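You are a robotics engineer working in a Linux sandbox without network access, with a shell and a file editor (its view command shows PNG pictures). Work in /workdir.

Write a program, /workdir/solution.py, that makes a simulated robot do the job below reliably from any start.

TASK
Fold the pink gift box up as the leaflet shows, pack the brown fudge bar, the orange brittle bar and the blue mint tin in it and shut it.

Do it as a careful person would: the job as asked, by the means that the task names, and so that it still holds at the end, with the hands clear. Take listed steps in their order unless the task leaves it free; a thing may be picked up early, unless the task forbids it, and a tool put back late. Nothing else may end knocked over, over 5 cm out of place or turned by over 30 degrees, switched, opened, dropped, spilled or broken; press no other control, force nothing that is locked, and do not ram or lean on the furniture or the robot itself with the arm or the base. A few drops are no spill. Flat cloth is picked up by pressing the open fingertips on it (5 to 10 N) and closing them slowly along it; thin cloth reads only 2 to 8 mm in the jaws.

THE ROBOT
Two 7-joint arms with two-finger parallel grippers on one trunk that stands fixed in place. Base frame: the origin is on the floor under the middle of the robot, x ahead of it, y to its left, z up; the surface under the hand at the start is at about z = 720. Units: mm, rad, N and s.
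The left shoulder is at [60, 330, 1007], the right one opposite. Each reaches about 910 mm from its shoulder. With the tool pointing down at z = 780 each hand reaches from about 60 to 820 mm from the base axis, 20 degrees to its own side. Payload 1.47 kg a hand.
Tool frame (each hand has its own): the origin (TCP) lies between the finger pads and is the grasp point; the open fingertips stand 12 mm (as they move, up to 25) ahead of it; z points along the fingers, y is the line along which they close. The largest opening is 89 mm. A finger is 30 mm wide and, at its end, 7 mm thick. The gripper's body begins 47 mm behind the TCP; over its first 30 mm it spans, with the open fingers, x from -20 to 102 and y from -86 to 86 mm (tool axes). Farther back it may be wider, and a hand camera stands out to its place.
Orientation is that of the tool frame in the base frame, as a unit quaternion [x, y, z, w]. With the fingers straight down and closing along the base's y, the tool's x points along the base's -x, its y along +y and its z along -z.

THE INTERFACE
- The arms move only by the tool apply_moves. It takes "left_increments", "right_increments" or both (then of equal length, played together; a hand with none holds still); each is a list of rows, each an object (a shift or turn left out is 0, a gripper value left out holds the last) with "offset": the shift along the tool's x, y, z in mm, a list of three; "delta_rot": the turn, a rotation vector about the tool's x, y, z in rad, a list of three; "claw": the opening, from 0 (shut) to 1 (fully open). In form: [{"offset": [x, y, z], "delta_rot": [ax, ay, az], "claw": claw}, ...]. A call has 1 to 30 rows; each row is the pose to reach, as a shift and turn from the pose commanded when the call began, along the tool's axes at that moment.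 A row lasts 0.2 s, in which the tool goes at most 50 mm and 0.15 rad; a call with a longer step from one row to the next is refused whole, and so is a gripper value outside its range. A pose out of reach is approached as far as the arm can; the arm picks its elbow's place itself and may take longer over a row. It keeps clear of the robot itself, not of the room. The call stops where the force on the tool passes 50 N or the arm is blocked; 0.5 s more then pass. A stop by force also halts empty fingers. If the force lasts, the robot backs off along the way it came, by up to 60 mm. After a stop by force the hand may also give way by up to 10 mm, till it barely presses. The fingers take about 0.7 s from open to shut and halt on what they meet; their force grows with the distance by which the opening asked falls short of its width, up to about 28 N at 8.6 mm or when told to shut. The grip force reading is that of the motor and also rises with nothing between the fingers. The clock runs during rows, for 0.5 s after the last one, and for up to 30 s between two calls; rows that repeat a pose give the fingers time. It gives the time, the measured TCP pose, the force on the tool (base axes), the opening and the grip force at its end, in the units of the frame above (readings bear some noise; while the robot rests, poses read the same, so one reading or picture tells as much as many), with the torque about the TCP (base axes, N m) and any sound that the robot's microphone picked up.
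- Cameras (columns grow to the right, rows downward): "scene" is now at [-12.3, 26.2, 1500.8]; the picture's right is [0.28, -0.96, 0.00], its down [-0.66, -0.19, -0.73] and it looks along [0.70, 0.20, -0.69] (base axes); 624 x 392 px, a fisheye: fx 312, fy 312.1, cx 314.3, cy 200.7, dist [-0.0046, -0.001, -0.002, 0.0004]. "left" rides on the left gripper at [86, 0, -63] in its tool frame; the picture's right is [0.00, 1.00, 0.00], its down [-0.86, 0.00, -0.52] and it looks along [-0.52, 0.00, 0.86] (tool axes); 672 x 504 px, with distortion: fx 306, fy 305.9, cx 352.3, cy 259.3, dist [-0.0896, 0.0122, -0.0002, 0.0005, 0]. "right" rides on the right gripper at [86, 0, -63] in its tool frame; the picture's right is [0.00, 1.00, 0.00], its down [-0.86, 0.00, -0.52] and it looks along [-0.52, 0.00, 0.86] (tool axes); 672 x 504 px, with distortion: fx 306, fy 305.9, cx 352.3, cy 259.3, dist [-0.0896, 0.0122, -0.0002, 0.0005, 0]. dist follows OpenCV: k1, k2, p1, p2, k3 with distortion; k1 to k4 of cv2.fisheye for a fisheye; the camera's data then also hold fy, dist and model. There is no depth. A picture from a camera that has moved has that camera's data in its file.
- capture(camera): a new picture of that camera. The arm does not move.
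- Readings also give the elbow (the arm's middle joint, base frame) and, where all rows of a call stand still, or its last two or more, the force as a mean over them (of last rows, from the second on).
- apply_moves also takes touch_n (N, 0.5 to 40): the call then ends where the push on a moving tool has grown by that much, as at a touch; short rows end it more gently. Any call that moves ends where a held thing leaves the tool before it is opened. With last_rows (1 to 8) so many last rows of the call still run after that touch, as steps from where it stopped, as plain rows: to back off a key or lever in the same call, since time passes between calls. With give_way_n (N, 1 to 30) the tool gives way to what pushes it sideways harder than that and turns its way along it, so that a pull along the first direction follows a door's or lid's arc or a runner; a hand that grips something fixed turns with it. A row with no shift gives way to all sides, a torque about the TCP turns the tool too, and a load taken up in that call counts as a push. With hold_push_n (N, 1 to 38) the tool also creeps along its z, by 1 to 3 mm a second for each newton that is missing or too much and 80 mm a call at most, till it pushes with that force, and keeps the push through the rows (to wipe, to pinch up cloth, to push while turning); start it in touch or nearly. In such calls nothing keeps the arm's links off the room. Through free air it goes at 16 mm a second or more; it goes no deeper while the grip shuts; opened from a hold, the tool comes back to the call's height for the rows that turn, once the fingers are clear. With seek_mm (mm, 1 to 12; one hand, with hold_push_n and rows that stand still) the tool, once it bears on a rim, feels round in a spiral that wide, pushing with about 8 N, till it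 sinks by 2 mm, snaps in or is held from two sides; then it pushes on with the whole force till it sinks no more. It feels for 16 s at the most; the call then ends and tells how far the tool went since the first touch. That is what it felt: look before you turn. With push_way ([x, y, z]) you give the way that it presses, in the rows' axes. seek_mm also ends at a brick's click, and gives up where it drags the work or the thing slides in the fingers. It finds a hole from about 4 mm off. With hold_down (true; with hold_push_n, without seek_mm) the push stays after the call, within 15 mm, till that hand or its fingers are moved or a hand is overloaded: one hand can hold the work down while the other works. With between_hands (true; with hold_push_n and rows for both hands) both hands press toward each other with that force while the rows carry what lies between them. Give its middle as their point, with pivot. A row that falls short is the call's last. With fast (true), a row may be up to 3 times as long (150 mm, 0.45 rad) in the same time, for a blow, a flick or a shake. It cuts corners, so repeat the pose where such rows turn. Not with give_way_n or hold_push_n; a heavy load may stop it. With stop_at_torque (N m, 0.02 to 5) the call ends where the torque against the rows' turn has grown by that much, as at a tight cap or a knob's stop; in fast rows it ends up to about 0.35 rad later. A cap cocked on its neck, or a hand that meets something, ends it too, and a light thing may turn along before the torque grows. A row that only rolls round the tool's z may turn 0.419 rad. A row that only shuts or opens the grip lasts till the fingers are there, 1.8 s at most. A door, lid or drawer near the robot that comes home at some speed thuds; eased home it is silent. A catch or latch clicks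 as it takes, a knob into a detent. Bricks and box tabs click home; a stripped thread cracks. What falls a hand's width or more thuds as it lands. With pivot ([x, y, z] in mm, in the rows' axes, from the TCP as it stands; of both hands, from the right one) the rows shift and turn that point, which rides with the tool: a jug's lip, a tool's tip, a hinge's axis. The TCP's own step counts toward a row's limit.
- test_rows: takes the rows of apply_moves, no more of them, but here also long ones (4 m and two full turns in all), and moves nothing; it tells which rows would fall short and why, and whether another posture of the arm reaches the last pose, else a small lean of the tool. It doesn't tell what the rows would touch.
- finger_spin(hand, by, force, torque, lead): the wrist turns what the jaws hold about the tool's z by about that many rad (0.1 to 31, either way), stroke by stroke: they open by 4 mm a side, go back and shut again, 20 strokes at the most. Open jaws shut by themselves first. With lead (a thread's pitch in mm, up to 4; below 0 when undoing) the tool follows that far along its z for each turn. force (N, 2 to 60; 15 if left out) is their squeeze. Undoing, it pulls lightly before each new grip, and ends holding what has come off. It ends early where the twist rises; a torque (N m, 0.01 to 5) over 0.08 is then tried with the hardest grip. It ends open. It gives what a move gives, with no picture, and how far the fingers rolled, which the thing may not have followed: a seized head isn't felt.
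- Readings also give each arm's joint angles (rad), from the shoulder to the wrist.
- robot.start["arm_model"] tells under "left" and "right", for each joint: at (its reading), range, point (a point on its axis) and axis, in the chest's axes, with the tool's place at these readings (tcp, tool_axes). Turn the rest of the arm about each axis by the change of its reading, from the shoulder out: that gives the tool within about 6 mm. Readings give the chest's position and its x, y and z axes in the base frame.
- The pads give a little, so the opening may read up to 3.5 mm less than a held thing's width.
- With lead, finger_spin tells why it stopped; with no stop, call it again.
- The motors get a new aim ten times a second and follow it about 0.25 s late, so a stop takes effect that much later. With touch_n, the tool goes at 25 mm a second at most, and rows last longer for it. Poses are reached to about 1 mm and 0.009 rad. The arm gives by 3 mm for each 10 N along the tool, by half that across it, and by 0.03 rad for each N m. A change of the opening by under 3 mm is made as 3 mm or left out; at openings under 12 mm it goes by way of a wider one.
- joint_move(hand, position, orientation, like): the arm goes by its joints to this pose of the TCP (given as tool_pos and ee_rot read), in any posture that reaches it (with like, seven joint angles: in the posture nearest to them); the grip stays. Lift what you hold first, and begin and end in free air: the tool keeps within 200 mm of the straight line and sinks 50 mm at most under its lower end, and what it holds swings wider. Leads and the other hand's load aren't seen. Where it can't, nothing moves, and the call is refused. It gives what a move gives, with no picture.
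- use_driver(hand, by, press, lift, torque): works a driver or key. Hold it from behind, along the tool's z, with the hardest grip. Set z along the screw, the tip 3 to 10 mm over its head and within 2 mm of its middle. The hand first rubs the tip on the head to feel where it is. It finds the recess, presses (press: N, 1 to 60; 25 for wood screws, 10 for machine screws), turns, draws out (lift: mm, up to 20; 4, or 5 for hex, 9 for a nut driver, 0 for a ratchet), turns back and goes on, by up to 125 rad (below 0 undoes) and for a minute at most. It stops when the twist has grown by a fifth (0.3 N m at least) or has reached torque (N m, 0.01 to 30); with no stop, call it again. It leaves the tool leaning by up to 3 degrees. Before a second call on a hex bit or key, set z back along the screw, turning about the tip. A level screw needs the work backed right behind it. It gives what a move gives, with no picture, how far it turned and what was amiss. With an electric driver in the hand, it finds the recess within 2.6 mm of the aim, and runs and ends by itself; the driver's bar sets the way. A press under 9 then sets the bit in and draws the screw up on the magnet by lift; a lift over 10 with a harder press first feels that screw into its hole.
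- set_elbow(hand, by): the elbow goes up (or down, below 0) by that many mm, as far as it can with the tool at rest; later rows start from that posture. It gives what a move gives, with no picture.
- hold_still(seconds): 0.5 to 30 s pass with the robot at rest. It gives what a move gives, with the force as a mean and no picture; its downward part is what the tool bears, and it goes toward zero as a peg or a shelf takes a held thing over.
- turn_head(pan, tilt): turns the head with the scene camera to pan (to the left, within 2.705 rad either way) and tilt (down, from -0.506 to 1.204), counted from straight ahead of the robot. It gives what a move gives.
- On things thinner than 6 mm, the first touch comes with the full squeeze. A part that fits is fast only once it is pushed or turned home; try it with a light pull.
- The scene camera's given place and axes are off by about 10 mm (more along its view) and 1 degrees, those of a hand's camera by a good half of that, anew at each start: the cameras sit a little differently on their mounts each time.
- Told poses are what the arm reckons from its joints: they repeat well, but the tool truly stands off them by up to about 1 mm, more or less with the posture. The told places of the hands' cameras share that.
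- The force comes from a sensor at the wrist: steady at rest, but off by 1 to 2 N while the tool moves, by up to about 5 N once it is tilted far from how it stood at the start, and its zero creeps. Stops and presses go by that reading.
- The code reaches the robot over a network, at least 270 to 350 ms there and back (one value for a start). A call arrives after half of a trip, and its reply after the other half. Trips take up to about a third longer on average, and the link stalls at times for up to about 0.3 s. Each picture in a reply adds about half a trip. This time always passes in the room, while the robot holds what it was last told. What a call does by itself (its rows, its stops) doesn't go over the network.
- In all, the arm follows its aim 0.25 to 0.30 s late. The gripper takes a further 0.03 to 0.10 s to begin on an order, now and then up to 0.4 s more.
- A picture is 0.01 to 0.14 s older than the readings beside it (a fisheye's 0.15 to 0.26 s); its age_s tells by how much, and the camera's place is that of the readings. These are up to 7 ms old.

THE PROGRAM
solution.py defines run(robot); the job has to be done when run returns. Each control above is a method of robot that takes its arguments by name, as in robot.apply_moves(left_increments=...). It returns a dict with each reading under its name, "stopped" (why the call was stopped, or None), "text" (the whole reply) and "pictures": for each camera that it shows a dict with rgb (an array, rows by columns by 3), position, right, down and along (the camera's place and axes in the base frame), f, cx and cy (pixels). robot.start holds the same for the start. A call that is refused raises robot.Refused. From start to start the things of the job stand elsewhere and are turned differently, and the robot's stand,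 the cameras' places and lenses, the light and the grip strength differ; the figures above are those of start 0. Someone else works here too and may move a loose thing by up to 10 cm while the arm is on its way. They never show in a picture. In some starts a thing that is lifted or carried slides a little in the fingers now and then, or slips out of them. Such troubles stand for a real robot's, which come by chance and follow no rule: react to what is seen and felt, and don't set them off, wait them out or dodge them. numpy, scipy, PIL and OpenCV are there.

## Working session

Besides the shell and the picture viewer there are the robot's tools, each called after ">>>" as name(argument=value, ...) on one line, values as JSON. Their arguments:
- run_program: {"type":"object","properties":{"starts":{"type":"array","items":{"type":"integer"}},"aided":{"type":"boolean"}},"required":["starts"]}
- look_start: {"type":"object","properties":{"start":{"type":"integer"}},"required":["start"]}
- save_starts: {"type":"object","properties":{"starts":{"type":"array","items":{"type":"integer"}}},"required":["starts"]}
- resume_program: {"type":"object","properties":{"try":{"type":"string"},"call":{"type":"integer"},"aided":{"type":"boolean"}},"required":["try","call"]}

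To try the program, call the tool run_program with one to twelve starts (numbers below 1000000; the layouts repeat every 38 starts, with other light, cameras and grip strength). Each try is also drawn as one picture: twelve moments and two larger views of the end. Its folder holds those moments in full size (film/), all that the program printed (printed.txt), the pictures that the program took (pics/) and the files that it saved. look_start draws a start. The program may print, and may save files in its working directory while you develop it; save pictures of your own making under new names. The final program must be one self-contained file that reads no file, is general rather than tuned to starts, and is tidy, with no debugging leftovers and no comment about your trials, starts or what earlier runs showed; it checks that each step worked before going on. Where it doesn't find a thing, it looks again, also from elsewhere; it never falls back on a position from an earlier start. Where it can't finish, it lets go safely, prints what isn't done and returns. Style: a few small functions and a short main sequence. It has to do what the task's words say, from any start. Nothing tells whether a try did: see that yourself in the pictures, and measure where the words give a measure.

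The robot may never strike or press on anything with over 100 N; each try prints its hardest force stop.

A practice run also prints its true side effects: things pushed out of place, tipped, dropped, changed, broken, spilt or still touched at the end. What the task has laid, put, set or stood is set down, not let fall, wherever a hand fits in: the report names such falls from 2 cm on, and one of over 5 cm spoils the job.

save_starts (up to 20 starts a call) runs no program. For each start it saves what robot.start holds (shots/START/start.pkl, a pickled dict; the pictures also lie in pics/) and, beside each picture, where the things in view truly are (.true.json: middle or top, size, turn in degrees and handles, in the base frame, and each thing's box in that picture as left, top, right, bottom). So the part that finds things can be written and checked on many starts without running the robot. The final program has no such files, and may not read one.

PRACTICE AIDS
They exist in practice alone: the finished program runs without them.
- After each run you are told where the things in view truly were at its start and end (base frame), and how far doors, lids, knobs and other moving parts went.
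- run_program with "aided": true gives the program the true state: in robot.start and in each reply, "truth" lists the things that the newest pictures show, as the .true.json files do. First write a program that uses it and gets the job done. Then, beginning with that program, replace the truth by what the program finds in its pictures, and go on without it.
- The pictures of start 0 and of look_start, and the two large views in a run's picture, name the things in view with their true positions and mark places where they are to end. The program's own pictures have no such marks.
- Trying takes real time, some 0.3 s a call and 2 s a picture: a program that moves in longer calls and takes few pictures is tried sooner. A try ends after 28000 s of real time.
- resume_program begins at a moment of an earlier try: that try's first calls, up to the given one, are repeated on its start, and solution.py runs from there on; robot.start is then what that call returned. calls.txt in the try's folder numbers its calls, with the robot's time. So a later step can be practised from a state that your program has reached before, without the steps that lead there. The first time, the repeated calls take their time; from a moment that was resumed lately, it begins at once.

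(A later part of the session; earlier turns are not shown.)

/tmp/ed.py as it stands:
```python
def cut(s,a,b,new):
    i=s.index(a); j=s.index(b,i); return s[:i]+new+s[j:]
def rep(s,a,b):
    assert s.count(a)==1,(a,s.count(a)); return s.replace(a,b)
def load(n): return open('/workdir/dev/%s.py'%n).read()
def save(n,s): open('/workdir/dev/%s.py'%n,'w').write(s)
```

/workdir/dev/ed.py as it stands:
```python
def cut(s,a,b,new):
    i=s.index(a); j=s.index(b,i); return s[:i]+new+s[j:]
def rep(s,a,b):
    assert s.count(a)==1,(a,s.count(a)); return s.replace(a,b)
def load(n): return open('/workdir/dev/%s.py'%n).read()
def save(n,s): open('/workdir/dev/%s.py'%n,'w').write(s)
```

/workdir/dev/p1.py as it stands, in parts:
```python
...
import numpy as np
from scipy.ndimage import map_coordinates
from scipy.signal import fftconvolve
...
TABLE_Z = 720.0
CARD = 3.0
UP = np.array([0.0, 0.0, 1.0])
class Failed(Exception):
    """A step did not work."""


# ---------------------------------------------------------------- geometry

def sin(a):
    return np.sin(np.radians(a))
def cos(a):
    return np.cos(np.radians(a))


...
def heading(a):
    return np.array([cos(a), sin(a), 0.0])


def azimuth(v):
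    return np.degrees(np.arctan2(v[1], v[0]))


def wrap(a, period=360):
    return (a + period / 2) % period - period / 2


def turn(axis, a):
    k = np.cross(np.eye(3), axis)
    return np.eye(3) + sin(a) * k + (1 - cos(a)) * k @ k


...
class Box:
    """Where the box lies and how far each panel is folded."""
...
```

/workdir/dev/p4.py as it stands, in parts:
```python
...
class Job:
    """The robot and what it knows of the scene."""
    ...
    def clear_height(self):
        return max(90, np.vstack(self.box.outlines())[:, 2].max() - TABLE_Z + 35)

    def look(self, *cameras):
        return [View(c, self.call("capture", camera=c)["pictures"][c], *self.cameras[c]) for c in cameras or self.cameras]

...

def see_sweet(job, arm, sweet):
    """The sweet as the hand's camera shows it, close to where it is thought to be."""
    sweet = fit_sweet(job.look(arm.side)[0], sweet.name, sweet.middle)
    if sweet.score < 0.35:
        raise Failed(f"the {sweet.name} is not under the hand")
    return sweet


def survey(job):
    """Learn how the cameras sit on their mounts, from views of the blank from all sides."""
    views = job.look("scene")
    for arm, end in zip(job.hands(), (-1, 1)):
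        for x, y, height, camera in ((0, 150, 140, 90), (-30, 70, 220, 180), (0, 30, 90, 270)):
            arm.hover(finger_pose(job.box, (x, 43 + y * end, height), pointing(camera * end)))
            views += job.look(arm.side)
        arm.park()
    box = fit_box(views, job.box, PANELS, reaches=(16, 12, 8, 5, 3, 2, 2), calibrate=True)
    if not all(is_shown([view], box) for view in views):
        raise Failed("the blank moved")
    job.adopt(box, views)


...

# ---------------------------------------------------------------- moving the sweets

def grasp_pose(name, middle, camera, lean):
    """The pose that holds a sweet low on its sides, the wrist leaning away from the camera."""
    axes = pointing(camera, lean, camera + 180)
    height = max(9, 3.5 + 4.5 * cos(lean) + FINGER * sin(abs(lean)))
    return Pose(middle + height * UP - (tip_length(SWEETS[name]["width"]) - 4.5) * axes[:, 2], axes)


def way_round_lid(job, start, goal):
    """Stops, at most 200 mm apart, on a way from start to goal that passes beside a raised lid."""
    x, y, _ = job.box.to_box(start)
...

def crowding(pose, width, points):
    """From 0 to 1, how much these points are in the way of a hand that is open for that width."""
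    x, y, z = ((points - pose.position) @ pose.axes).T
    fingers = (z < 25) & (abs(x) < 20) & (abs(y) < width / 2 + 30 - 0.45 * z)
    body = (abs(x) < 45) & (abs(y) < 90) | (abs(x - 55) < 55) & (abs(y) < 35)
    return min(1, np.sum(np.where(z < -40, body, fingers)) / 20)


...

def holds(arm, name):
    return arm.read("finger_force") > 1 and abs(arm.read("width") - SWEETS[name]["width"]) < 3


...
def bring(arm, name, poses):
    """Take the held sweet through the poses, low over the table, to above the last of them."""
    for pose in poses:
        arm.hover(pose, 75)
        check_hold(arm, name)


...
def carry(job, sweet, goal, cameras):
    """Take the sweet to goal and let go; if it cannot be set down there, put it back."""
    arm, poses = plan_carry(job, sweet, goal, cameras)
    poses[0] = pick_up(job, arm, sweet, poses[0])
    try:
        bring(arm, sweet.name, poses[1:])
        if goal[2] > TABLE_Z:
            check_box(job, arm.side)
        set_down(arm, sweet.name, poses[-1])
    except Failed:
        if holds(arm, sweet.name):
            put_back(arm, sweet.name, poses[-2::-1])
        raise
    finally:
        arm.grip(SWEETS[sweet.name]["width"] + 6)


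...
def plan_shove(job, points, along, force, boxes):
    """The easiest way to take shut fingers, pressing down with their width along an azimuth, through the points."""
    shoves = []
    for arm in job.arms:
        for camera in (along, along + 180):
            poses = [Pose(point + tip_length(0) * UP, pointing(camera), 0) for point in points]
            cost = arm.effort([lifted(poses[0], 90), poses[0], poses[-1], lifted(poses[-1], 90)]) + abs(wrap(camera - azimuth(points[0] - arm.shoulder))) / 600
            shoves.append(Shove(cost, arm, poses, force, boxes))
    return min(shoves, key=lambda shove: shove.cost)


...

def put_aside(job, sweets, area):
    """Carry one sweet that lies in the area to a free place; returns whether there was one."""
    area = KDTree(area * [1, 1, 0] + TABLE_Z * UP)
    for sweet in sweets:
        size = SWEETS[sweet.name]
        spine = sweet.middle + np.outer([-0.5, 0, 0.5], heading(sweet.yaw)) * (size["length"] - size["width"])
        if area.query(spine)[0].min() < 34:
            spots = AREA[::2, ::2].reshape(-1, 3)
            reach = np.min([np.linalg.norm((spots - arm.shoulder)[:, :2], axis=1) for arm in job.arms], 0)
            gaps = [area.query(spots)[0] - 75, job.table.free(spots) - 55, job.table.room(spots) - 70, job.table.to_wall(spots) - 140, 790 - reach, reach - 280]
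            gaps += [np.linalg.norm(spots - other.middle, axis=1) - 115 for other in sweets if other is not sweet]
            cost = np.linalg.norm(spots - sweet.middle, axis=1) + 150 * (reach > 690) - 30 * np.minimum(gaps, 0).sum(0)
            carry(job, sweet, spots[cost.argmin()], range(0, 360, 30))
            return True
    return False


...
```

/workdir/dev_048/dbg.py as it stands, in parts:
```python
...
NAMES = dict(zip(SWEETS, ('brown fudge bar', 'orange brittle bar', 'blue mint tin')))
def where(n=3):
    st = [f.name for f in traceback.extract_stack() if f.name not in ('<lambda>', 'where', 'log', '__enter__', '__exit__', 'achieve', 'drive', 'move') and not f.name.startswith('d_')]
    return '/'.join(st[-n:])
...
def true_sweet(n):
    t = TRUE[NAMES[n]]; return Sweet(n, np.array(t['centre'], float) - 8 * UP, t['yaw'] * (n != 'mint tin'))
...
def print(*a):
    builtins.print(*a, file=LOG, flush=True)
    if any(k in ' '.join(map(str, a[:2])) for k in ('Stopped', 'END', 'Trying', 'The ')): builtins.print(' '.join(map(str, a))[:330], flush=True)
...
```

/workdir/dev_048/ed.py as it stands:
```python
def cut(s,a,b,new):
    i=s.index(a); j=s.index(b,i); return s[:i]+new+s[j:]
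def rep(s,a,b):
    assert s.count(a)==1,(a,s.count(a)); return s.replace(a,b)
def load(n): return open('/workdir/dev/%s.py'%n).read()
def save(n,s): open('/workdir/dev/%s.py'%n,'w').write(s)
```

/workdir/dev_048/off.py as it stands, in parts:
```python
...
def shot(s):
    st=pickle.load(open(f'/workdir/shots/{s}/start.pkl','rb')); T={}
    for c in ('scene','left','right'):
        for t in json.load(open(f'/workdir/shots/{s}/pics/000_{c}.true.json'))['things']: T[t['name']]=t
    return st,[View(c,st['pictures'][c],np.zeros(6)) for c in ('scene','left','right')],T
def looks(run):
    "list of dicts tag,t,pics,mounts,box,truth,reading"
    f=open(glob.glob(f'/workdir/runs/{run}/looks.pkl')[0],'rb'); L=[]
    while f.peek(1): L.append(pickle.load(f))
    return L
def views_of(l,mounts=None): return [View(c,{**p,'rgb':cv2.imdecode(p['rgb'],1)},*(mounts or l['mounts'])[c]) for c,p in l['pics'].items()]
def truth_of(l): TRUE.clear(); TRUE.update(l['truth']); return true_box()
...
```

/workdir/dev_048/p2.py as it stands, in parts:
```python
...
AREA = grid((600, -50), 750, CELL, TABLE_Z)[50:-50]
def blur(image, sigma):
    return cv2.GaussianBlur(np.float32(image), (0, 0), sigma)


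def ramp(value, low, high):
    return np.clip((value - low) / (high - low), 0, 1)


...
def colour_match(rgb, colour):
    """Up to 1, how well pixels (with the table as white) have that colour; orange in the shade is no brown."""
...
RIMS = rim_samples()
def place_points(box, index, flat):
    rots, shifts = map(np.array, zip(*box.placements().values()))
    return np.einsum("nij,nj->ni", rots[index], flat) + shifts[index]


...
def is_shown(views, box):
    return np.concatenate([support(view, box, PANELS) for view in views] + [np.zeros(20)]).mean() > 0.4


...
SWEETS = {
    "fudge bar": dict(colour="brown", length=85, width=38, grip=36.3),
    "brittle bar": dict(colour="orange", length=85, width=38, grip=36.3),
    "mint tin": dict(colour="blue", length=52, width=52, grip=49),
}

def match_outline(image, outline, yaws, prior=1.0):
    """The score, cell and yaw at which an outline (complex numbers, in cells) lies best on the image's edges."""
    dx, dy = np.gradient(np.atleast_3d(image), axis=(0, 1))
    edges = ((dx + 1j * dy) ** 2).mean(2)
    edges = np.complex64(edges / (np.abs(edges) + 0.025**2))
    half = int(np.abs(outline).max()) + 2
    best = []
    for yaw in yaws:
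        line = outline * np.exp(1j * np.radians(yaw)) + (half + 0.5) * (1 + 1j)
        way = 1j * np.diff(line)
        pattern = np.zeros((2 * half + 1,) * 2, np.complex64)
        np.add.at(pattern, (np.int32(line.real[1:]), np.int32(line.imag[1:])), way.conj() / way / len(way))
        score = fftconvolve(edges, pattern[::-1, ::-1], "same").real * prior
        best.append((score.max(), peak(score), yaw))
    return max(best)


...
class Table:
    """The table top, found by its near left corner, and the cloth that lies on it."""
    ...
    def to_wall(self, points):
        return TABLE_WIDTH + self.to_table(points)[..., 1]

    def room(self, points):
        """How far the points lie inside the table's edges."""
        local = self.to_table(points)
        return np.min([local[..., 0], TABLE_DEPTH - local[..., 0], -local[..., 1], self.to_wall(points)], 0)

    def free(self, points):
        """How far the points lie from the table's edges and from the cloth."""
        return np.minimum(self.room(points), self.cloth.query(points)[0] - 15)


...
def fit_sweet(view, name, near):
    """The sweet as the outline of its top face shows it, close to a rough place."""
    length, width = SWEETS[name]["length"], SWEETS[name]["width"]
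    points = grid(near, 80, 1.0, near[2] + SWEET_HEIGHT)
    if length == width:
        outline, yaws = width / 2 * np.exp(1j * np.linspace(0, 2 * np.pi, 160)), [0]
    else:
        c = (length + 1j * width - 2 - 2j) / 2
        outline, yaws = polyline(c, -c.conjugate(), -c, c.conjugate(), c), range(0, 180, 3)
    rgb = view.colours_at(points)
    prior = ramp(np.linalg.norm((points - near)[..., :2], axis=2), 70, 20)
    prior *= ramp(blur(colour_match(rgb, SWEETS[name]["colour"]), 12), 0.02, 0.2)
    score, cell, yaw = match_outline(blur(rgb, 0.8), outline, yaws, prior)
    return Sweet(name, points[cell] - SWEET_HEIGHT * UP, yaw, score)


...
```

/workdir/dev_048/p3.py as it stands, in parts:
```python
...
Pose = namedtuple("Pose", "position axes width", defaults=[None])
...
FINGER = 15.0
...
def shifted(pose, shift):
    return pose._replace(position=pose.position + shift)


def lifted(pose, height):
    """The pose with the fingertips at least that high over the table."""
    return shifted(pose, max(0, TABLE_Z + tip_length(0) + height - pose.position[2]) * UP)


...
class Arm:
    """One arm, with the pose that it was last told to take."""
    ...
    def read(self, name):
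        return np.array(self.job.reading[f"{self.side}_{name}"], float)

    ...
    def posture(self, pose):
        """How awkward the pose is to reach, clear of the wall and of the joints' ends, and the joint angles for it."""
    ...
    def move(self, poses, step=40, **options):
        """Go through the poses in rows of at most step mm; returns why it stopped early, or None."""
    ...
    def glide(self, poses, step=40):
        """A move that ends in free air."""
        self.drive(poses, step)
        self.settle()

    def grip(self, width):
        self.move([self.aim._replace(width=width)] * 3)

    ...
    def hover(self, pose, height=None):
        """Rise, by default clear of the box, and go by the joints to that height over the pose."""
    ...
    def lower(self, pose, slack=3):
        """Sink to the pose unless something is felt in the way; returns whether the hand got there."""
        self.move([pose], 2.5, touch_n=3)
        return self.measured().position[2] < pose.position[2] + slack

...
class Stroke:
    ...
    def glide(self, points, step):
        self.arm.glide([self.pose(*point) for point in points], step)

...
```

```bash
cd /workdir && tail -30 runs/051_start46/log.txt | cut -c1-250; echo; tail -24 runs/051_start46/trace.txt | cut -c1-260; ls runs/051_start46
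```

```text
1010 look_inside [543. -26.] 176.0 err [-0.5  0.5] 0.3
1010 inside
1038 sweets f0.70[1. 0.]
Trying again to pack the fudge bar: out of reach
1047 look_inside [543. -26.] 176.0 err [-0.7  0.7] 0.2
1047 inside
1076 sweets f0.72[1. 0.]
Trying again to pack the fudge bar: out of reach
1084 look_inside [543. -26.] 176.0 err [-0.6  0.6] 0.3
1084 inside
1090 sweets f0.61[2. 0.]
Trying again to pack the fudge bar: out of reach
1096 look_inside [543. -26.] 176.0 err [-0.6  0.6] 0.2
1096 inside
1101 sweets f0.60[1. 0.]
Trying again to pack the fudge bar: out of reach
1107 look_inside [543. -26.] 176.0 err [-0.6  0.4] 0.3
1107 inside
1136 sweets f0.70[1. 0.]
Trying again to pack the fudge bar: out of reach
1143 look_inside [543. -26.] 176.0 err [-0.4  0.6] 0.3
1143 inside
1172 sweets f0.73[ 2. -1.]
Trying again to pack the fudge bar: out of reach
1180 look_inside [543. -26.] 176.0 err [-0.4  0.6] 0.3
1180 inside
1208 sweets f0.72[1. 0.]
Trying again to pack the fudge bar: out of reach
Stopped: could not pack the fudge bar. Not done: pack the sweets; shut the box.
1214 END front=89 top=81 inner=98 back=30 lid=26 flap=55 ns=91 nw=95 nfe=90 nbe=87 fs=90 fw=98 ffe=90 fbe=84 [-211   28    0]9 [100 322   0]-86 [-208  158    0]-86

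1107   see_box/stand_over/grip l [ -0.1   5.3 184.4] F[ 0.2 -0.6 -0.3] w88.8/0   q[ 0.6  0.5 -0.   1.6 -0.   1.1  2.1] z[ 0.3 -0.5  0.6]
1111   pack_next/park/hover l [ 148.9 -282.   328.1] F[ 0.9 -0.8 -0.2] w88.8/0   q[-0.2 -0.5  0.3  2.2  0.1  1.4  2.8] z[ 0.3 -0.5  0.6]
1119   overviews/park/hover l [  13.1 -225.5  328. ] F[-0.5  0.5 -0.3] w88.8/0   q[ 0.2  0.1  0.   1.6 -0.   1.4  0.3] z[-0.5  0.4  0.4]
1122   overviews/park/hover r [-12.6 172.8 315.2] F[-0.2 -0.1 -0.1] w0.0/15   q[ 0.2  0.1  0.   1.6 -0.   1.4  0.3] z[ 0.1 -0.2  0.5]
1130   overviews/park/hover l [ 214.8 -227.9  327.3] F[-0.1 -0.   0.1] w88.8/0   q[-0.5 -0.8  0.6  2.3  0.4  1.6  2.7] z[ 0.  -0.1  0.1]
1134   overviews/park/hover r [186.8 200.4 315.1] F[-0.1 -0.1  0.1] w0.0/15   q[-0.5 -0.8  0.6  2.3  0.4  1.6  2.7] z[ 0.3 -0.1  0.4]
1139   stand_over/park/hover r [113.5 246.2 315.4] F[ 0.1 -0.1 -0.2] w0.0/16   q[-0.2 -0.5  0.3  2.2  0.1  1.4  2.8] z[0.4 0.  0.5]
1142   see_box/stand_over/hover l [ -0.    5.7 184.3] F[ 0.1 -0.5 -0.1] w88.8/0   q[ 0.6  0.5  0.   1.6 -0.   1.1  2.1] z[ 0.1 -0.1  0.2]
1143   see_box/stand_over/grip l [  0.2   5.4 184.7] F[-0.   0.4  0.2] w88.8/0   q[ 0.6  0.5  0.   1.6 -0.   1.1  2.1] z[0.  0.4 0.1]
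1148   pack_next/park/hover l [ 148.1 -282.1  327.8] F[-0.1  0.3 -0.1] w88.8/0   q[-0.2 -0.5  0.3  2.2  0.1  1.4  2.8] z[0.  0.4 0.1]
1155   overviews/park/hover l [  13.3 -226.2  327.7] F[ 0.1 -0.2  0.2] w88.8/0   q[ 0.2  0.1  0.   1.6 -0.   1.4  0.3] z[0.1 0.1 0. ]
1159   overviews/park/hover r [-13.  172.3 315.8] F[-0.2 -0.   0.1] w0.0/15   q[ 0.2  0.1  0.   1.6 -0.   1.4  0.3] z[0.3 0.1 0.3]
1167   overviews/park/hover l [ 214.9 -227.8  327.6] F[-0.   0.3  0.1] w88.8/0   q[-0.5 -0.8  0.6  2.3  0.4  1.6  2.7] z[0.  0.3 0.2]
1170   overviews/park/hover r [187.2 200.8 315.2] F[ 0.1  0.1 -0.3] w0.0/15   q[-0.5 -0.8  0.6  2.3  0.4  1.6  2.7] z[0.5 0.1 0.4]
1176   stand_over/park/hover r [112.5 246.1 315.7] F[-0.4 -0.5  0.2] w0.0/15   q[-0.2 -0.5  0.3  2.2  0.1  1.4  2.8] z[0.4 0.  0.1]
1178   see_box/stand_over/hover l [ -0.1   5.1 184. ] F[ 0.  -0.2 -0.1] w88.8/0   q[ 0.6  0.5 -0.   1.6  0.   1.1  2.1] z[0.  0.  0.3]
1180   see_box/stand_over/grip l [  0.4   5.3 184.5] F[-0.1  0.2 -0.1] w88.8/0   q[ 0.6  0.5 -0.   1.6  0.   1.1  2.1] z[0.  0.2 0.2]
1184   pack_next/park/hover l [ 148.2 -282.4  328.2] F[-0.9  0.6 -0.4] w88.8/0   q[-0.2 -0.5  0.3  2.2  0.1  1.4  2.8] z[0.  0.2 0.2]
1192   overviews/park/hover l [  12.8 -226.1  327.7] F[ 0.9 -0.3  0.2] w88.8/0   q[0.2 0.1 0.  1.6 0.  1.4 0.3] z[ 0.9 -0.5 -0.2]
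1196   overviews/park/hover r [-13.4 172.4 315.4] F[0.4 0.3 0. ] w0.0/16   q[0.2 0.1 0.  1.6 0.  1.4 0.3] z[0.8 0.5 0.3]
1203   overviews/park/hover l [ 214.8 -227.5  327.5] F[ 0.1 -0.2  0. ] w88.8/0   q[-0.5 -0.8  0.6  2.3  0.4  1.6  2.7] z[ 0.  -0.1  0. ]
1207   overviews/park/hover r [187.  200.1 315.1] F[-0.2  0.1 -0.1] w0.0/15   q[-0.5 -0.9  0.6  2.3  0.4  1.6  2.7] z[0.4 0.2 0.3]
1212   run/park/hover l [ 147.2 -282.6  328.1] F[-0.3  0.2  0.1] w88.8/0   q[-0.2 -0.5  0.3  2.2  0.1  1.4  2.8] z[-0.1  0.1  0. ]
1214   run/park/hover r [113.2 246.  316.4] F[0.  0.  0.3] w0.0/15   q[-0.2 -0.5  0.3  2.2  0.1  1.4  2.8] z[0.6 0.1 0.2]
calls.txt
film
film.png
log.txt
looks.pkl
pics
printed.txt
solution.py
trace.txt
```

```bash
cd /workdir && cat dev/mock.py && cat dev/mockall.sh && nproc && free -g
```

```text
import pickle,json,time,sys,traceback,os
exec(''.join(open('/workdir/dev/p%d.py'%i).read() for i in (1,2,3,4)))
np.set_printoptions(precision=1,suppress=True,linewidth=200)
def caps(m,q,chest,w):
    t,P,A=arm_shape(m,q); P=P+chest; p=t.position+chest; T=lambda *a:p+t.axes@np.array(a,float)
    fa=P[4]+A[4]*250*np.sign((P[3]-P[4])@A[4])
    segs=[(P[0],P[2],55),(P[3],fa,48),(fa,P[4],45),(P[4],P[6],45),(P[6]-t.axes[:,2]*110,T(0,0,-120),42),(T(0,-30-w/3,-70),T(0,30+w/3,-70),24),(T(30,0,-75),T(85,0,-68),22),(T(0,0,-40),T(0,0,10),15)]
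    return np.vstack([np.c_[np.linspace(a,b,8),np.full(8,r)] for a,b,r in segs])
class Mock:
    class Refused(Exception): pass
    def __init__(s,n):
        st=pickle.load(open(f'/workdir/shots/{n}/start.pkl','rb')); s.start=st; s.T={}
        for c in ('scene','left','right'):
            for t in json.load(open(f'/workdir/shots/{n}/pics/000_{c}.true.json'))['things']: s.T[t['name']]=t
        s.m={h:{k:np.array(v) for k,v in st['arm_model'][h].items()} for h in ('left','right')}
        s.q={h:np.array(st[h+'_joint angles']) for h in s.m}; s.w={h:89. for h in s.m}; s.chest=np.array(st['chest position']); s.t=0; s.log={}; s.table=None; s.pics=0
    def pose(s,h): return shifted(arm_shape(s.m[h],s.q[h])[0],s.chest)
    def reply(s,stopped=None):
        r=dict(stopped=stopped,text='',clock=s.t); s.t+=0.9
        for h in s.m:
            p=s.pose(h); r.update({h+'_tool_pos':p.position,h+'_ee_rot':Rotation.from_matrix(p.axes).as_quat(),h+'_ft_force':np.zeros(3),h+'_width':s.w[h]+1 if s.w[h] else 9.5,h+'_finger_force':6})
        return r
    def check(s,h):
        st=[f.name for f in traceback.extract_stack()]; i=st.index('run'); tag=st[i+1]; where='/'.join(x for x in st[i+2:-3] if x not in('achieve','<lambda>'))+':'+h[0]
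        a,b=(caps(s.m[k],s.q[k],s.chest,s.w[k]) for k in s.m)
        d=(np.linalg.norm(a[:,None,:3]-b[:,:3],axis=2)-a[:,3:]-b[:,3]).min(); c=np.vstack([a[8:],b[8:]])
        for k,v in (('arms',d),('wall',(s.table.to_wall(c[:,:3])-c[:,3]).min()),('lim',100*np.min((s.q[h][:,None]-s.m[h]['range'])*[1,-1]))):
            if v<s.log.get((tag,k),(1e9,))[0]: s.log[tag,k]=(v,where)
    def joint_move(s,hand,position,orientation,like):
        q0=s.q[hand]; z=min(s.pose(hand).position[2],position[2]); lo=1e9
        for t in np.linspace(0,1,14)[1:]: s.q[hand]=q0+t*(np.array(like)-q0); s.check(hand); lo=min(lo,s.pose(hand).position[2])
        if lo<z-22 and lo<830: print('   sink %.0f to %.0f'%(z-lo,lo),[f.name for f in traceback.extract_stack()][-6:-3])
        s.t+=1.5+np.abs(like-q0).max(); return s.reply()
    def apply_moves(s,touch_n=None,**kw):
        h='left' if 'left_increments' in kw else 'right'; rows=kw[h+'_increments']; p0=s.pose(h); json.dumps(kw); assert len(rows)<=30
        for k,r in enumerate(rows):
            g=Pose(p0.position+p0.axes@r['offset']-s.chest,p0.axes@Rotation.from_rotvec(r['delta_rot']).as_matrix()); s.t+=0.2
            if 'claw' in r: s.w[h]=89*r['claw']; assert 0<=r['claw']<=1
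            for _ in range(12):
                t,P,A=arm_shape(s.m[h],s.q[h]); e=np.r_[(g.position-t.position)/300,t.axes@rotation_between(t,g)]
                if np.linalg.norm(e)<1e-4: break
                J=np.c_[np.cross(A,t.position-P)/300,A].T; s.q[h]=s.q[h]+J.T@np.linalg.solve(J@J.T+1e-5*np.eye(6),e)
            else: print('   SHORT',[f.name for f in traceback.extract_stack()][-7:-3])
            if k%3==0 or k==len(rows)-1: s.check(h)
            p=s.pose(h)
            if touch_n and (p.position+p.axes@[0,0,tip_length(s.w[h])])[2]-15*abs(p.axes[2,0])<720.5: return s.reply('touch')
        return s.reply()
    def hold_still(s,seconds): s.t+=seconds; return s.reply()
    def turn_head(s,**k): return s.reply()
def main(n):
    global find_table,find_box,check_box,look_inside,spread_bars,find_sweets,see_sweet,see_box,shove_blank,carry,fit_box,is_shown,work_place
    R=Mock(n); t=R.T['pink gift box']; S=dict(box=Box(*t['centre'][:2],t['yaw'])); ev=[]
    sw={k:Sweet(k,np.r_[R.T[x]['centre'][:2],720.],R.T[x]['yaw']) for k,x in zip(SWEETS,('brown fudge bar','orange brittle bar','blue mint tin'))}
    def look(job,*c): R.pics+=len(c) or 3; return []
    Job.look=look; Job.glance=lambda job,pan:View('scene',pickle.load(open(f'/workdir/shots/{n%38}/start.pkl','rb'))['pictures']['scene'],np.zeros(6)); find_table=lambda job:None; fit_box=lambda v,b,*a,**k:b
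    def find_box(job): R.table=job.table; next(job.overviews()); job.box=S['box']
    find_sweets=lambda job,names,ov:(next(ov),[sw[k] for k in names])[1]; check_box=lambda job,*c:job.look(*c); is_shown=lambda *a:True; see_sweet=lambda job,arm,s:s
    def see_box(job,stand,folds=()):
        stand(job); job.look()
        for f in folds: job.box=job.box.changed(angles=f)
    def look_inside(job): see_box(job,stand_over); return {k:v for k,v in sw.items() if v.middle[2]>721}
    def spread_bars(job,arm):
        O['spread_bars'](job,arm)
        for k,x in zip(SWEETS,(-50,50)): sw[k]=sw[k]._replace(middle=job.box.to_base((x,5,3)))
    def shove_blank(job,sh): O['shove_blank'](job,sh); b=S['box']=sh.boxes[-1]; ev.append('%s%s%.0f(%.1f)'%(sh.arm.side[0],'D' if len(sh.poses)==2 else 'S',np.linalg.norm(b.origin-job.box.origin) if len(sh.poses)==2 else b.yaw-job.box.yaw,sh.cost))
    def carry(job,s,goal,cams,*a): 
        p=plan_carry(job,s,goal,cams); ev.append('%s:%s%d'%(p[0].side[0],s.name[0],round(np.degrees(np.arcsin(p[1][0].axes[2,0]))))+('>%d,%d'%tuple(goal[:2]) if len(cams)>2 else '')); r=O['carry'](job,s,goal,cams,*a); sw[s.name]=Sweet(s.name,goal,azimuth(p[1][-1].axes[:,0])); return r
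    t0=time.time(); run(R); b=S['box']
    print(n,'%d,%d,%d'%(*t['centre'][:2],t['yaw']),'-> %d,%d,%d'%(*b.origin[:2],wrap(b.yaw)),*ev,'t=%d pics=%d'%(R.t,R.pics))
    for (tag,k),(v,w) in R.log.items():
        if v<LIM[k]: print('     ',tag,k,round(v),w)
O=dict(spread_bars=spread_bars,shove_blank=shove_blank,carry=carry); LIM=dict(arms=float(os.environ.get('ARMS',30)),wall=15,lim=8)
_p=print
def print(*a):
    if 'is folded' not in str(a[0]): _p(*a,flush=True)
for n in map(int,sys.argv[1:]): main(n)
cd /workdir; (ARMS=5 python3 dev/mock.py $(seq 0 18) > /tmp/m1.txt 2>&1 & ARMS=5 python3 dev/mock.py $(seq 19 37) > /tmp/m2.txt 2>&1; wait); cat /tmp/m1.txt /tmp/m2.txt | uniq | grep -v 'wall.*overviews/park/hover:l' | grep -B1 -v '^[0-9]' | grep -v '^--' | cut -c1-170 | head -60; grep -E '^(24|33) ' /tmp/m2.txt
2
               total        used        free      shared  buff/cache   available
Mem:               3           0           2           0           0           3
Swap:              0           0           0
```

```bash
cd /workdir && cp -r dev dev_051 && cat > /tmp/e.py <<'E'
exec(open('/workdir/dev/ed.py').read())
s=load('p2')
s=rep(s,'''def match_outline(image, outline, yaws, prior=1.0):
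    """The score, cell and yaw at which an outline (complex numbers, in cells) lies best on the image's edges."""
''','''def match_outline(image, outline, yaws, prior=lambda pattern: 1):
    """The score, cell and yaw at which an outline (complex numbers, in cells) lies best on the image's edges."""
''')
s=rep(s,'''"same").real * prior
''','''"same").real * prior(pattern)
''')
s=rep(s,'''    prior = ramp(np.linalg.norm((points - near)[..., :2], axis=2), 70, 20)
    prior *= ramp(blur(colour_match(rgb, SWEETS[name]["colour"]), 12), 0.02, 0.2)
    score, cell, yaw = match_outline(blur(rgb, 0.8), outline, yaws, prior)
''','''    colour = colour_match(rgb, SWEETS[name]["colour"])
    close = ramp(np.linalg.norm((points - near)[..., :2], axis=2), 70, 20)

    def prior(pattern):
        inside = binary_fill_holes(cv2.dilate(np.abs(pattern), None))
        return close * ramp(cv2.filter2D(colour, -1, inside / inside.sum()), 0.02, 0.15)

    score, cell, yaw = match_outline(blur(rgb, 0.8), outline, yaws, prior)
''')
save('p2',s)
s=load('p1'); s=rep(s,'from scipy.ndimage import map_coordinates','from scipy.ndimage import binary_fill_holes, map_coordinates'); save('p1',s)
E
python3 /tmp/e.py
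cat > dev/tv5.py <<'E'
exec(open('/workdir/dev/off.py').read())
import os
rows=[]
for run in sorted(os.listdir('/workdir/runs')):
    if run[:3] not in sys.argv[1:]: continue
    for i,l in enumerate(looks(run)):
        if 'see_sweet' not in l['tag'] or not l['truth']: continue
        truth_of(l); v=views_of(l)[0]; tcp=np.array(l['reading'][v.camera+'_tool_pos'])
        n=min(SWEETS,key=lambda n:np.linalg.norm((true_sweet(n).middle-tcp)[:2])); t=true_sweet(n)
        if np.linalg.norm((t.middle-tcp)[:2])>40: print('moved',run,i,(t.middle-tcp)[:2]); continue
        t0=time.time(); s=fit_sweet(v,n,np.r_[tcp[:2],t.middle[2]]); 
        rows.append((tcp[2]<760,s.score,np.linalg.norm((s.middle-t.middle)[:2]),abs(wrap(s.yaw-t.yaw,180)),time.time()-t0))
        if s.score<0.5 or rows[-1][2]>4: print(run,i,n,'low' if tcp[2]<760 else 'high','%.2f'%s.score,(s.middle-t.middle)[:2],wrap(s.yaw-t.yaw,180))
R=np.array(rows); np.set_printoptions(precision=2)
for k in (0,1): print(k,(R[:,0]==k).sum(),np.percentile(R[R[:,0]==k,1:],[0,10,50,90,100],axis=0).T)
E
python3 dev/tv5.py 048 051
```

```text
048_start40 19 fudge bar low 0.74 [-3.6  3.6] 1.0
048_start49 6 brittle bar high 0.77 [-5.8  1.2] -1.0
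048_start49 7 brittle bar low 0.72 [-6.4  1.7] -1.0
048_start49 69 mint tin low 0.75 [ 1.6 -4.7] 0.0
048_start50 6 fudge bar high 0.81 [ 5.2 -3.3] 1.0
048_start50 7 fudge bar low 0.76 [ 3.5 -4.2] 1.0
048_start50 11 brittle bar high 0.87 [ 4.9 -3.8] 0.0
048_start50 12 brittle bar low 0.84 [ 5.5 -4.4] 0.0
048_start61 13 brittle bar high 0.76 [ 6.  -5.6] -2.0
048_start61 14 brittle bar low 0.75 [ 7.  -7.4] 1.0
048_start61 72 mint tin low 0.48 [-0.1 -4.6] 0.0
moved 048_start68 7 [62.4  2. ]
048_start68 10 fudge bar high 0.78 [7.3 2.8] 0.0
048_start68 11 fudge bar low 0.75 [4.2 2.9] 0.0
048_start68 15 brittle bar high 0.86 [5.6 1.8] -1.0
048_start68 16 brittle bar low 0.82 [5.3 1.5] -1.0
048_start71 7 fudge bar low 0.60 [-1.7 -3.8] 0.0
048_start71 51 brittle bar high 0.84 [-3.5 -5.4] 0.0
048_start71 52 brittle bar low 0.82 [-3.6 -4.7] 0.0
048_start71 62 mint tin high 0.86 [-3.  -4.1] 0.0
048_start71 63 mint tin low 0.82 [-2.9 -4.3] 0.0
048_start71 83 brittle bar high 0.84 [ 0.1 -5.3] 0.0
048_start71 84 brittle bar low 0.83 [ 1.5 -4.5] 0.0
048_start71 95 brittle bar high -0.00 [-55.3 -79.3] -6.0
048_start74 6 brittle bar high 0.75 [-4.6  3.6] -1.0
048_start74 7 brittle bar low 0.69 [-3.7 11. ] 2.0
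moved 048_start74 48 [73.8 49.2]
051_start39 6 fudge bar high 0.76 [-4.   1.3] -1.0
051_start41 7 fudge bar low 0.71 [ 3.3 -4.2] 1.0
051_start41 11 mint tin high 0.87 [-3.  -4.2] 0.0
051_start42 6 fudge bar high 0.70 [ 7.  -1.4] 0.0
051_start42 7 fudge bar low 0.52 [ 9.4 -4.5] 0.0
051_start42 11 brittle bar high 0.87 [-3.4  3.9] 0.0
051_start42 12 brittle bar low 0.84 [-3.7  3.6] 0.0
051_start42 22 mint tin high 0.84 [1.8 4.1] 0.0
051_start42 23 mint tin low 0.86 [2.3 4.1] 0.0
051_start43 7 brittle bar low 0.76 [ 2.1 -5. ] 2.0
051_start43 18 mint tin low 0.76 [-8.2 -2.1] 0.0
051_start43 25 fudge bar low 0.64 [2.4 8.1] 1.0
051_start43 28 fudge bar high 0.76 [2.8 5.4] 1.0
051_start43 29 fudge bar low 0.65 [1.8 8.8] 1.0
051_start43 33 fudge bar low 0.65 [1.5 9.1] 1.0
051_start43 36 fudge bar high 0.77 [2.9 4.9] 1.0
051_start43 37 fudge bar low 0.66 [1.2 7.9] 1.0
051_start43 41 fudge bar low 0.67 [1.6 8.5] 1.0
051_start43 45 fudge bar low 0.67 [1.2 8.8] 1.0
051_start43 49 fudge bar low 0.67 [1.2 8.6] 1.0
051_start43 52 fudge bar high 0.77 [2.7 5.4] 1.0
051_start43 53 fudge bar low 0.71 [1.9 7.5] 1.0
051_start43 56 fudge bar high 0.74 [2.8 5.4] 1.0
051_start43 57 fudge bar low 0.65 [1.2 8. ] 1.0
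051_start43 61 fudge bar low 0.67 [1.1 8.9] 1.0
051_start43 65 fudge bar low 0.65 [1.9 9.2] 1.0
051_start43 69 fudge bar low 0.65 [1.8 8.8] 1.0
051_start43 72 fudge bar high 0.74 [3.5 5.2] 1.0
051_start43 73 fudge bar low 0.65 [2.  8.3] 1.0
051_start43 76 fudge bar high 0.75 [3.7 5.8] 1.0
051_start43 77 fudge bar low 0.66 [1.1 9. ] 1.0
051_start43 80 fudge bar high 0.76 [3.3 5.2] 1.0
051_start43 81 fudge bar low 0.67 [1.9 8. ] 1.0
051_start43 85 fudge bar low 0.65 [1.8 9.1] 1.0
051_start43 88 fudge bar high 0.77 [2.7 5.3] 1.0
051_start43 89 fudge bar low 0.62 [1.5 8.8] 1.0
051_start45 6 fudge bar high 0.79 [-4.2 -0.1] -1.0
051_start45 18 brittle bar low 0.80 [ 1.8 -7.8] 0.0
051_start45 57 fudge bar low 0.74 [-3.8 -1.7] 0.0
051_start47 6 fudge bar high 0.84 [-5.8  4.3] 1.0
051_start47 7 fudge bar low 0.72 [-7.3  3.6] -2.0
051_start73 6 fudge bar high 0.77 [ 1.5 -5.9] 0.0
051_start73 10 fudge bar high 0.77 [-1.7 -3.9] 0.0
051_start73 16 brittle bar low 0.70 [-5.8  1.2] 1.0
0 125 [[ 0.    0.74  0.8   0.87  0.91]
 [ 0.1   0.82  2.28  6.08 96.68]
 [ 0.    0.    0.    1.    6.  ]
 [ 0.01  0.01  0.15  0.16  0.17]]
1 120 [[ 0.48  0.65  0.75  0.84  0.92]
 [ 0.3   1.08  2.53  8.7  11.61]
 [ 0.    0.    0.    1.    2.  ]
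 [ 0.01  0.01  0.15  0.16  0.16]]
```

```bash
cd /workdir && cat > dev/jobof.py <<'E'
def job_of(l):
    job=Job.__new__(Job); job.reading=l['reading']; job.arms=[Arm(job,s) for s in ('left','right')]
    job.table=Table.__new__(Table); vars(job.table).update(l['table']); job.cameras,job.box=l['mounts'],Box(*l['box']); return job
E
cat dev/jobof.py >> dev/off.py; rm dev/jobof.py
cat > /tmp/t.py <<'E'
exec(open('/workdir/dev/off.py').read())
l=looks('051_start46')[-3]; job=job_of(l); truth_of(l); s=true_sweet('fudge bar'); print(s,job.clear_height())
for arm in job.arms:
  for lean in (0,20,-20,35,50):
    for cam in (s.yaw,s.yaw+180):
        p=grasp_pose(s.name,s.middle,cam,lean); r=[arm.posture(q) for q in (p,lifted(p,75),lifted(p,job.clear_height()))]
        if r[0][1]: print(arm.side,lean,cam,[round(x[0],1) for x in r],np.array(r[0][1]))
# distances of sweets at start
D=[]
for n in range(38):
    st,v,T=shot(n)
    for k in NAMES.values():
        c=np.array(T[k]['centre'][:2]); D.append((round(min(np.linalg.norm(c-[60,330]),np.linalg.norm(c-[60,-330]))),n,k[:5],*c.round(),T[k]['yaw']))
print(sorted(D)[-14:])
E
python3 /tmp/t.py; grep -h -B2 -A3 -E "has moved|not under|not gripped" runs/04[28]*/log.txt runs/051_start{39,41,42,44,45,47,48,57,73}/log.txt | grep -E "see |Trying" | cut -c1-110 | head -30
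```

```text
Sweet(name='fudge bar', middle=array([752., -69., 720.]), yaw=-85.0, score=0) 172.12949259581865
left 50 -85.0 [np.float64(1.0), 0.0, 0.0] [ 0.3  1.4  0.   0.7  1.   0.9 -1.7]
right 20 95.0 [np.float64(1.9), np.float64(2.1), inf] [ 0.3  1.3  0.   0.6  0.4  1.2 -1.5]
right -20 -85.0 [np.float64(1.9), np.float64(2.1), inf] [0.3 1.3 0.  0.6 0.4 1.2 1.6]
right 35 95.0 [np.float64(1.0), np.float64(0.6), np.float64(2.6)] [ 0.2  1.3  0.   0.7  0.7  1.2 -1.8]
right 50 95.0 [np.float64(1.9), np.float64(0.6), np.float64(1.1)] [ 0.1  1.4  0.   0.6  0.9  1.3 -1.9]
[(743, 17, 'blue ', np.float64(803.0), np.float64(-320.0), -122.0), (749, 0, 'blue ', np.float64(807.0), np.float64(-279.0), 98.0), (756, 1, 'blue ', np.float64(816.0), np.float64(-320.0), -125.0), (756, 18, 'blue ', np.float64(812.0), np.float64(-408.0), 35.0), (757, 37, 'blue ', np.float64(816.0), np.float64(-301.0), -71.0), (764, 4, 'blue ', np.float64(820.0), np.float64(-249.0), 99.0), (769, 7, 'blue ', np.float64(828.0), np.float64(-302.0), 103.0), (779, 16, 'blue ', np.float64(838.0), np.float64(-364.0), 149.0), (781, 14, 'blue ', np.float64(829.0), np.float64(-191.0), 130.0), (781, 25, 'blue ', np.float64(830.0), np.float64(-199.0), -49.0), (794, 31, 'blue ', np.float64(853.0), np.float64(-360.0), -132.0), (812, 30, 'blue ', np.float64(848.0), np.float64(-133.0), -86.0), (816, 19, 'blue ', np.float64(850.0), np.float64(-127.0), -87.0), (823, 24, 'blue ', np.float64(822.0), np.float64(20.0), 161.0)]
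  19 see fudge bar right [395. -17. 720.] err [-4. -3.  0.] 0.0
Trying again to lay the blank ready: the fudge bar was not gripped
  40 see fudge bar left [439.  41. 720.] err [ 5. -1.  0.] 1.0
  23 see fudge bar right [315. -75. 720.] err [1. 1. 0.] 0.0
Trying again to lay the blank ready: the fudge bar was not gripped
  46 see brittle bar right [ 456. -262.  720.] err [2. 3. 0.] 2.0
 923 see brittle bar left [480. 240. 720.] err [1. 0. 0.] 0.0
  32 see fudge bar 0.80 left [374.  -1. 720.] err [1. 2. 0.] 0.0
  38 see fudge bar 0.36 left [438.   3. 720.] err [-32.   6.   0.] 0.0
Trying again to lay the blank ready: the fudge bar has moved
  54 see fudge bar 0.82 left [438.   3. 720.] err [4. 3. 0.] 0.0
Trying again to lay the blank ready: the brittle bar is not under the hand
 839 see fudge bar 0.76 left [375. 187. 720.] err [0. 2. 0.] -1.0
Trying again to pack the fudge bar: the fudge bar is not under the hand
  30 see fudge bar 0.79 left [335.  -3. 720.] err [-1. -4.  0.] 0.0
  36 see fudge bar 0.44 left [335.  -3. 720.] err [ 4. 10.  0.] 3.0
Trying again to lay the blank ready: the fudge bar has moved
  57 see fudge bar 0.78 left [335.  -3. 720.] err [-2. -4.  0.] 0.0
```

```bash
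cd /workdir && cat > /tmp/e.py <<'E'
exec(open('/workdir/dev/ed.py').read())
s=load('p4')
s=cut(s,'def see_sweet','def survey','''def see_sweet(job, arm, sweet):
    """The sweet as the hand's camera shows it, close to where it is thought to be."""
    return fit_sweet(job.look(arm.side)[0], sweet.name, sweet.middle)


''')
s=rep(s,'''    if not all(is_shown([view], box) for view in views):
        raise Failed("the blank moved")''','''    if not all(is_shown([view for view in views if view.camera == camera], box) for camera in job.cameras):
        raise Failed("the blank moved")''')
s=cut(s,'def crowding','def holds','''def crowding(box, pose, width):
    """From 0 to 3, how much the box is in the way of a hand that is open for that width."""
    points = place_points(box, *RIMS[:2])
    x, y, z = ((points[points[:, 2] > TABLE_Z + 2 * CARD] - pose.position) @ pose.axes).T
    fingers = (z < 25) & (abs(x) < 20) & (abs(y) < width / 2 + 30 - 0.45 * z)
    body = (abs(x) < 45) & (abs(y) < 90) | (abs(x - 55) < 55) & (abs(y) < 35)
    return min(3, 0.15 * np.sum(np.where(z < -40, body, fingers)))


def approach(job, pose):
    """The pose drawn back along the fingers till it is clear of the box."""
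    rise = (lifted(pose, job.clear_height()).position - pose.position) @ UP
    return shifted(pose, pose.axes[:, 2] * rise / pose.axes[2, 2])


def plan_carry(job, sweet, goal, cameras):
    """The easiest way to bring the sweet to goal, ending with the camera on one of these sides."""
    way, width = way_round_lid(job, sweet.middle, goal), SWEETS[sweet.name]["width"]
    sides = range(0, 360, 30) if sweet.name == "mint tin" else (sweet.yaw, sweet.yaw + 180)

    def plan(arm, lean):
        def best_roll(middle, bearing, choice):
            poses = {wrap(camera - bearing): grasp_pose(sweet.name, middle, camera, lean) for camera in choice}
            return min(poses, key=lambda r: abs(r) / 400 + arm.posture(poses[r])[0] + crowding(job.box, poses[r], width))

        bearings = azimuth((way - arm.shoulder).T)
        rolls = np.linspace(best_roll(way[0], bearings[0], sides), best_roll(goal, bearings[-1], cameras), len(way))
        poses = [grasp_pose(sweet.name, *stop, lean) for stop in zip(way, bearings + rolls)]
        effort = arm.effort([approach(job, poses[0]), lifted(poses[0], CARRY_HEIGHT), *poses])
        return Plan(effort + crowding(job.box, poses[0], width) + abs(lean - 3) / 30, arm, poses)

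    return cheapest(plan(arm, lean) for arm in job.arms for lean in (0, 20, -20, 35))


def unfitness(job, spots, area, others=()):
    """How badly each spot suits a sweet that is to be picked up later and has to stay off the area."""
    reach = np.min([np.linalg.norm((spots - arm.shoulder)[:, :2], axis=1) for arm in job.arms], 0)
    gaps = [area.query(spots[:, :2])[0] - 75, 790 - reach, reach - 280,
            job.table.free(spots) - 55, job.table.room(spots) - 70, job.table.to_wall(spots) - 140]
    gaps += [np.linalg.norm(spots - other.middle, axis=1) - 115 for other in others]
    return 200 * ramp(reach, 680, 740) - 30 * np.minimum(gaps, 0).sum(0)


def rake(job, sweet):
    """Push a sweet that cannot be gripped where it lies along the table, to a better place close by."""
    size, area = SWEETS[sweet.name], KDTree(place_points(job.box, *RIMS[:2])[:, :2])

    def route(way, distance):
        behind = FINGER + (size["width"] + (size["length"] - size["width"]) * abs(cos(way - sweet.yaw))) / 2
        start, end, goal = sweet.middle + np.outer([-behind - 18, distance - behind, distance], heading(way))
        tight = np.maximum(22 - area.query(np.linspace(start, goal, 12)[:, :2])[0], 0).max()
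        return unfitness(job, goal[None], area)[0] + 300 * tight + distance, way, start, end

    def plan(arm, lean):
        poses = [grasp_pose(sweet.name, point, azimuth(sweet.middle - arm.shoulder), lean) for point in points]
        hindrance = max(crowding(job.box, pose, 0) for pose in poses)
        return Plan(arm.effort([approach(job, poses[0]), *poses]) + hindrance + abs(lean) / 30, arm, poses)

    points = min(route(way, distance) for way in range(0, 360, 10) for distance in (45, 80, 120))[2:]
    _, arm, poses = cheapest(plan(arm, lean) for arm in job.arms for lean in (0, 20, -20, 40))
    arm.hover(approach(job, poses[0]))
    arm.glide([lifted(poses[0], 50)._replace(width=0)] * 3)
    if arm.lower(poses[0]):
        arm.move(poses[1:], 5, touch_n=5)


def pick_up(job, arm, sweet, pose):
    """Look at the sweet from above the planned pose and take it where it really lies; returns the pose of the grip."""
    size = SWEETS[sweet.name]
    arm.hover(approach(job, pose))
    arm.glide([lifted(pose, 70)._replace(width=size["width"] + 24)] * 3)
    seen = see_sweet(job, arm, sweet)
    if seen.score < 0.35:
        raise Failed(f"the {sweet.name} is not under the hand")
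    twist = turn(UP, wrap(seen.yaw - sweet.yaw, 180))
    pose = Pose(seen.middle + twist @ (pose.position - sweet.middle), twist @ pose.axes)
    for spare in (24, 7):
        arm.glide([lifted(pose, 50)._replace(width=size["width"] + spare)] * 2)
        if arm.lower(pose):
            break
    else:
        raise NoRoom(f"the fingers have no room beside the {sweet.name}")
    again = see_sweet(job, arm, seen)
    if again.score > 0.3 and max(np.linalg.norm(again.middle - seen.middle), abs(wrap(again.yaw - seen.yaw, 180))) > 12:
        raise Failed(f"the {sweet.name} has moved")
    arm.grip(size["grip"])
    if not holds(arm, sweet.name):
        arm.grip(size["width"] + spare)
        raise Failed(f"the {sweet.name} was not gripped")
    return pose


''')
s=rep(s,'arm.hover(pose, 75)','arm.hover(pose, CARRY_HEIGHT)')
s=rep(s,'''moving the sweets

''','''moving the sweets

CARRY_HEIGHT = 75
Plan = namedtuple("Plan", "cost arm poses")


def cheapest(plans):
    return min(plans, key=lambda plan: plan.cost)


''')
s=rep(s,'''    arm, poses = plan_carry(job, sweet, goal, cameras)
    poses[0] = pick_up(job, arm, sweet, poses[0])
''','''    cost, arm, poses = plan_carry(job, sweet, goal, cameras)
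    try:
        if cost > 5 and sweet.middle[2] == TABLE_Z:
            raise NoRoom(f"the {sweet.name} cannot be gripped where it lies")
        poses[0] = pick_up(job, arm, sweet, poses[0])
    except NoRoom:
        rake(job, sweet)
        raise
''')
s=rep(s,'return min(shoves, key=lambda shove: shove.cost)','return cheapest(shoves)')
s=cut(s,'def put_aside','def shove_blank','''def put_aside(job, sweets, area):
    """Carry one sweet that lies in the area to a free place; returns whether there was one."""
    area, spots = KDTree(area[:, :2]), AREA[::2, ::2].reshape(-1, 3)
    for sweet in sweets:
        size = SWEETS[sweet.name]
        spine = sweet.middle + np.outer([-0.5, 0, 0.5], heading(sweet.yaw)) * (size["length"] - size["width"])
        if area.query(spine[:, :2])[0].min() < 34:
            cost = unfitness(job, spots, area, [other for other in sweets if other is not sweet])
            carry(job, sweet, spots[np.argmin(cost + np.linalg.norm(spots - sweet.middle, axis=1))], range(0, 360, 30))
            return True
    return False


''')
save('p4',s)
s=load('p1'); s=rep(s,'''    """A step did not work."""
''','''    """A step did not work."""


class NoRoom(Failed):
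    """The fingers cannot get at a sweet."""
'''); save('p1',s)
s=load('mock')
s=rep(s,"p=plan_carry(job,s,goal,cams); ev.append('%s:%s%d'%(p[0].side[0],s.name[0],round(np.degrees(np.arcsin(p[1][0].axes[2,0]))))","c,*p=plan_carry(job,s,goal,cams); ev.append('%s:%s%d[%.1f]'%(p[0].side[0],s.name[0],round(np.degrees(np.arcsin(p[1][0].axes[2,0]))),c)")
s=rep(s,"see_sweet=lambda job,arm,s:s","see_sweet=lambda job,arm,s:s._replace(score=1)")
save('mock',s)
E
python3 /tmp/e.py; bash dev/mockall.sh; cat /tmp/m1.txt /tmp/m2.txt | grep '^[0-9]' | grep -oE '^[0-9]+ |[lr]:[fbm]-?[0-9]+\[([2-9]|inf|1\.[5-9])[^]]*\]' | tr '\n' ' '
```

```text
7 588,-177,-20 -> 530,20,0 l:f0[-0.1]>690,260 r:b0[-0.1]>410,-330 rS20(-0.3) rD170(0.0) lD55(0.0) l:f0[-0.1] r:b0[-0.2] r:m20[0.3] t=974 pics=92
Trying again to pack the fudge bar: the fudge bar cannot be gripped where it lies
Stopped: could not pack the fudge bar. Not done: pack the sweets; shut the box.
18 589,-183,-63 -> 530,-20,-180 rS-50(-0.1) rS-50(0.3) lS-17(-0.0) rD156(-0.0) r:f0[0.0] r:b0[-0.1] r:m20[0.3] t=940 pics=90
   sink 25 to 794 ['carry', 'carry', 'bring']
24 647,259,26 -> 520,80,5 l:f0[-0.1]>340,300 r:b0[0.1]>650,-110 lS-21(-0.4) lD170(-0.2) lD65(-0.1) l:f0[-0.1] r:b-20[0.9] l:m35[0.9] t=968 pics=92
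33 532,-515,-37 -> 487,-99,173 r:f0[-0.0]>310,-550 r:b0[-0.3]>710,-200 r:m20[0.0]>830,-330 rS-50(-0.3) rD170(-0.4) rS-50(-0.4) rS-50(-0.5) rD170(-0.2) rD51(-0.1) r:f0[0.8] r:b0[-0.1] r:m20[0.5] t=1105 pics=100
0  1  2  3  4  5  6  7  8  r:f35[5.2] r:f35[5.2] r:f35[5.2] r:f35[5.2] r:f35[5.2] r:f35[5.2] r:f35[5.2] r:f35[5.2] r:f35[5.2] r:f35[5.2] r:f35[5.2] r:f35[5.2] r:f35[5.2] r:f35[5.2] 9  10  11  12  13  l:b20[1.5] 14  15  16  17  18  19  l:b20[3.2] 20  21  22  r:f0[3.4] 23  r:m0[1.7] 24  25  26  27  28  29  30  r:m35[2.8] 31  32  33  34  35  36  37  
```

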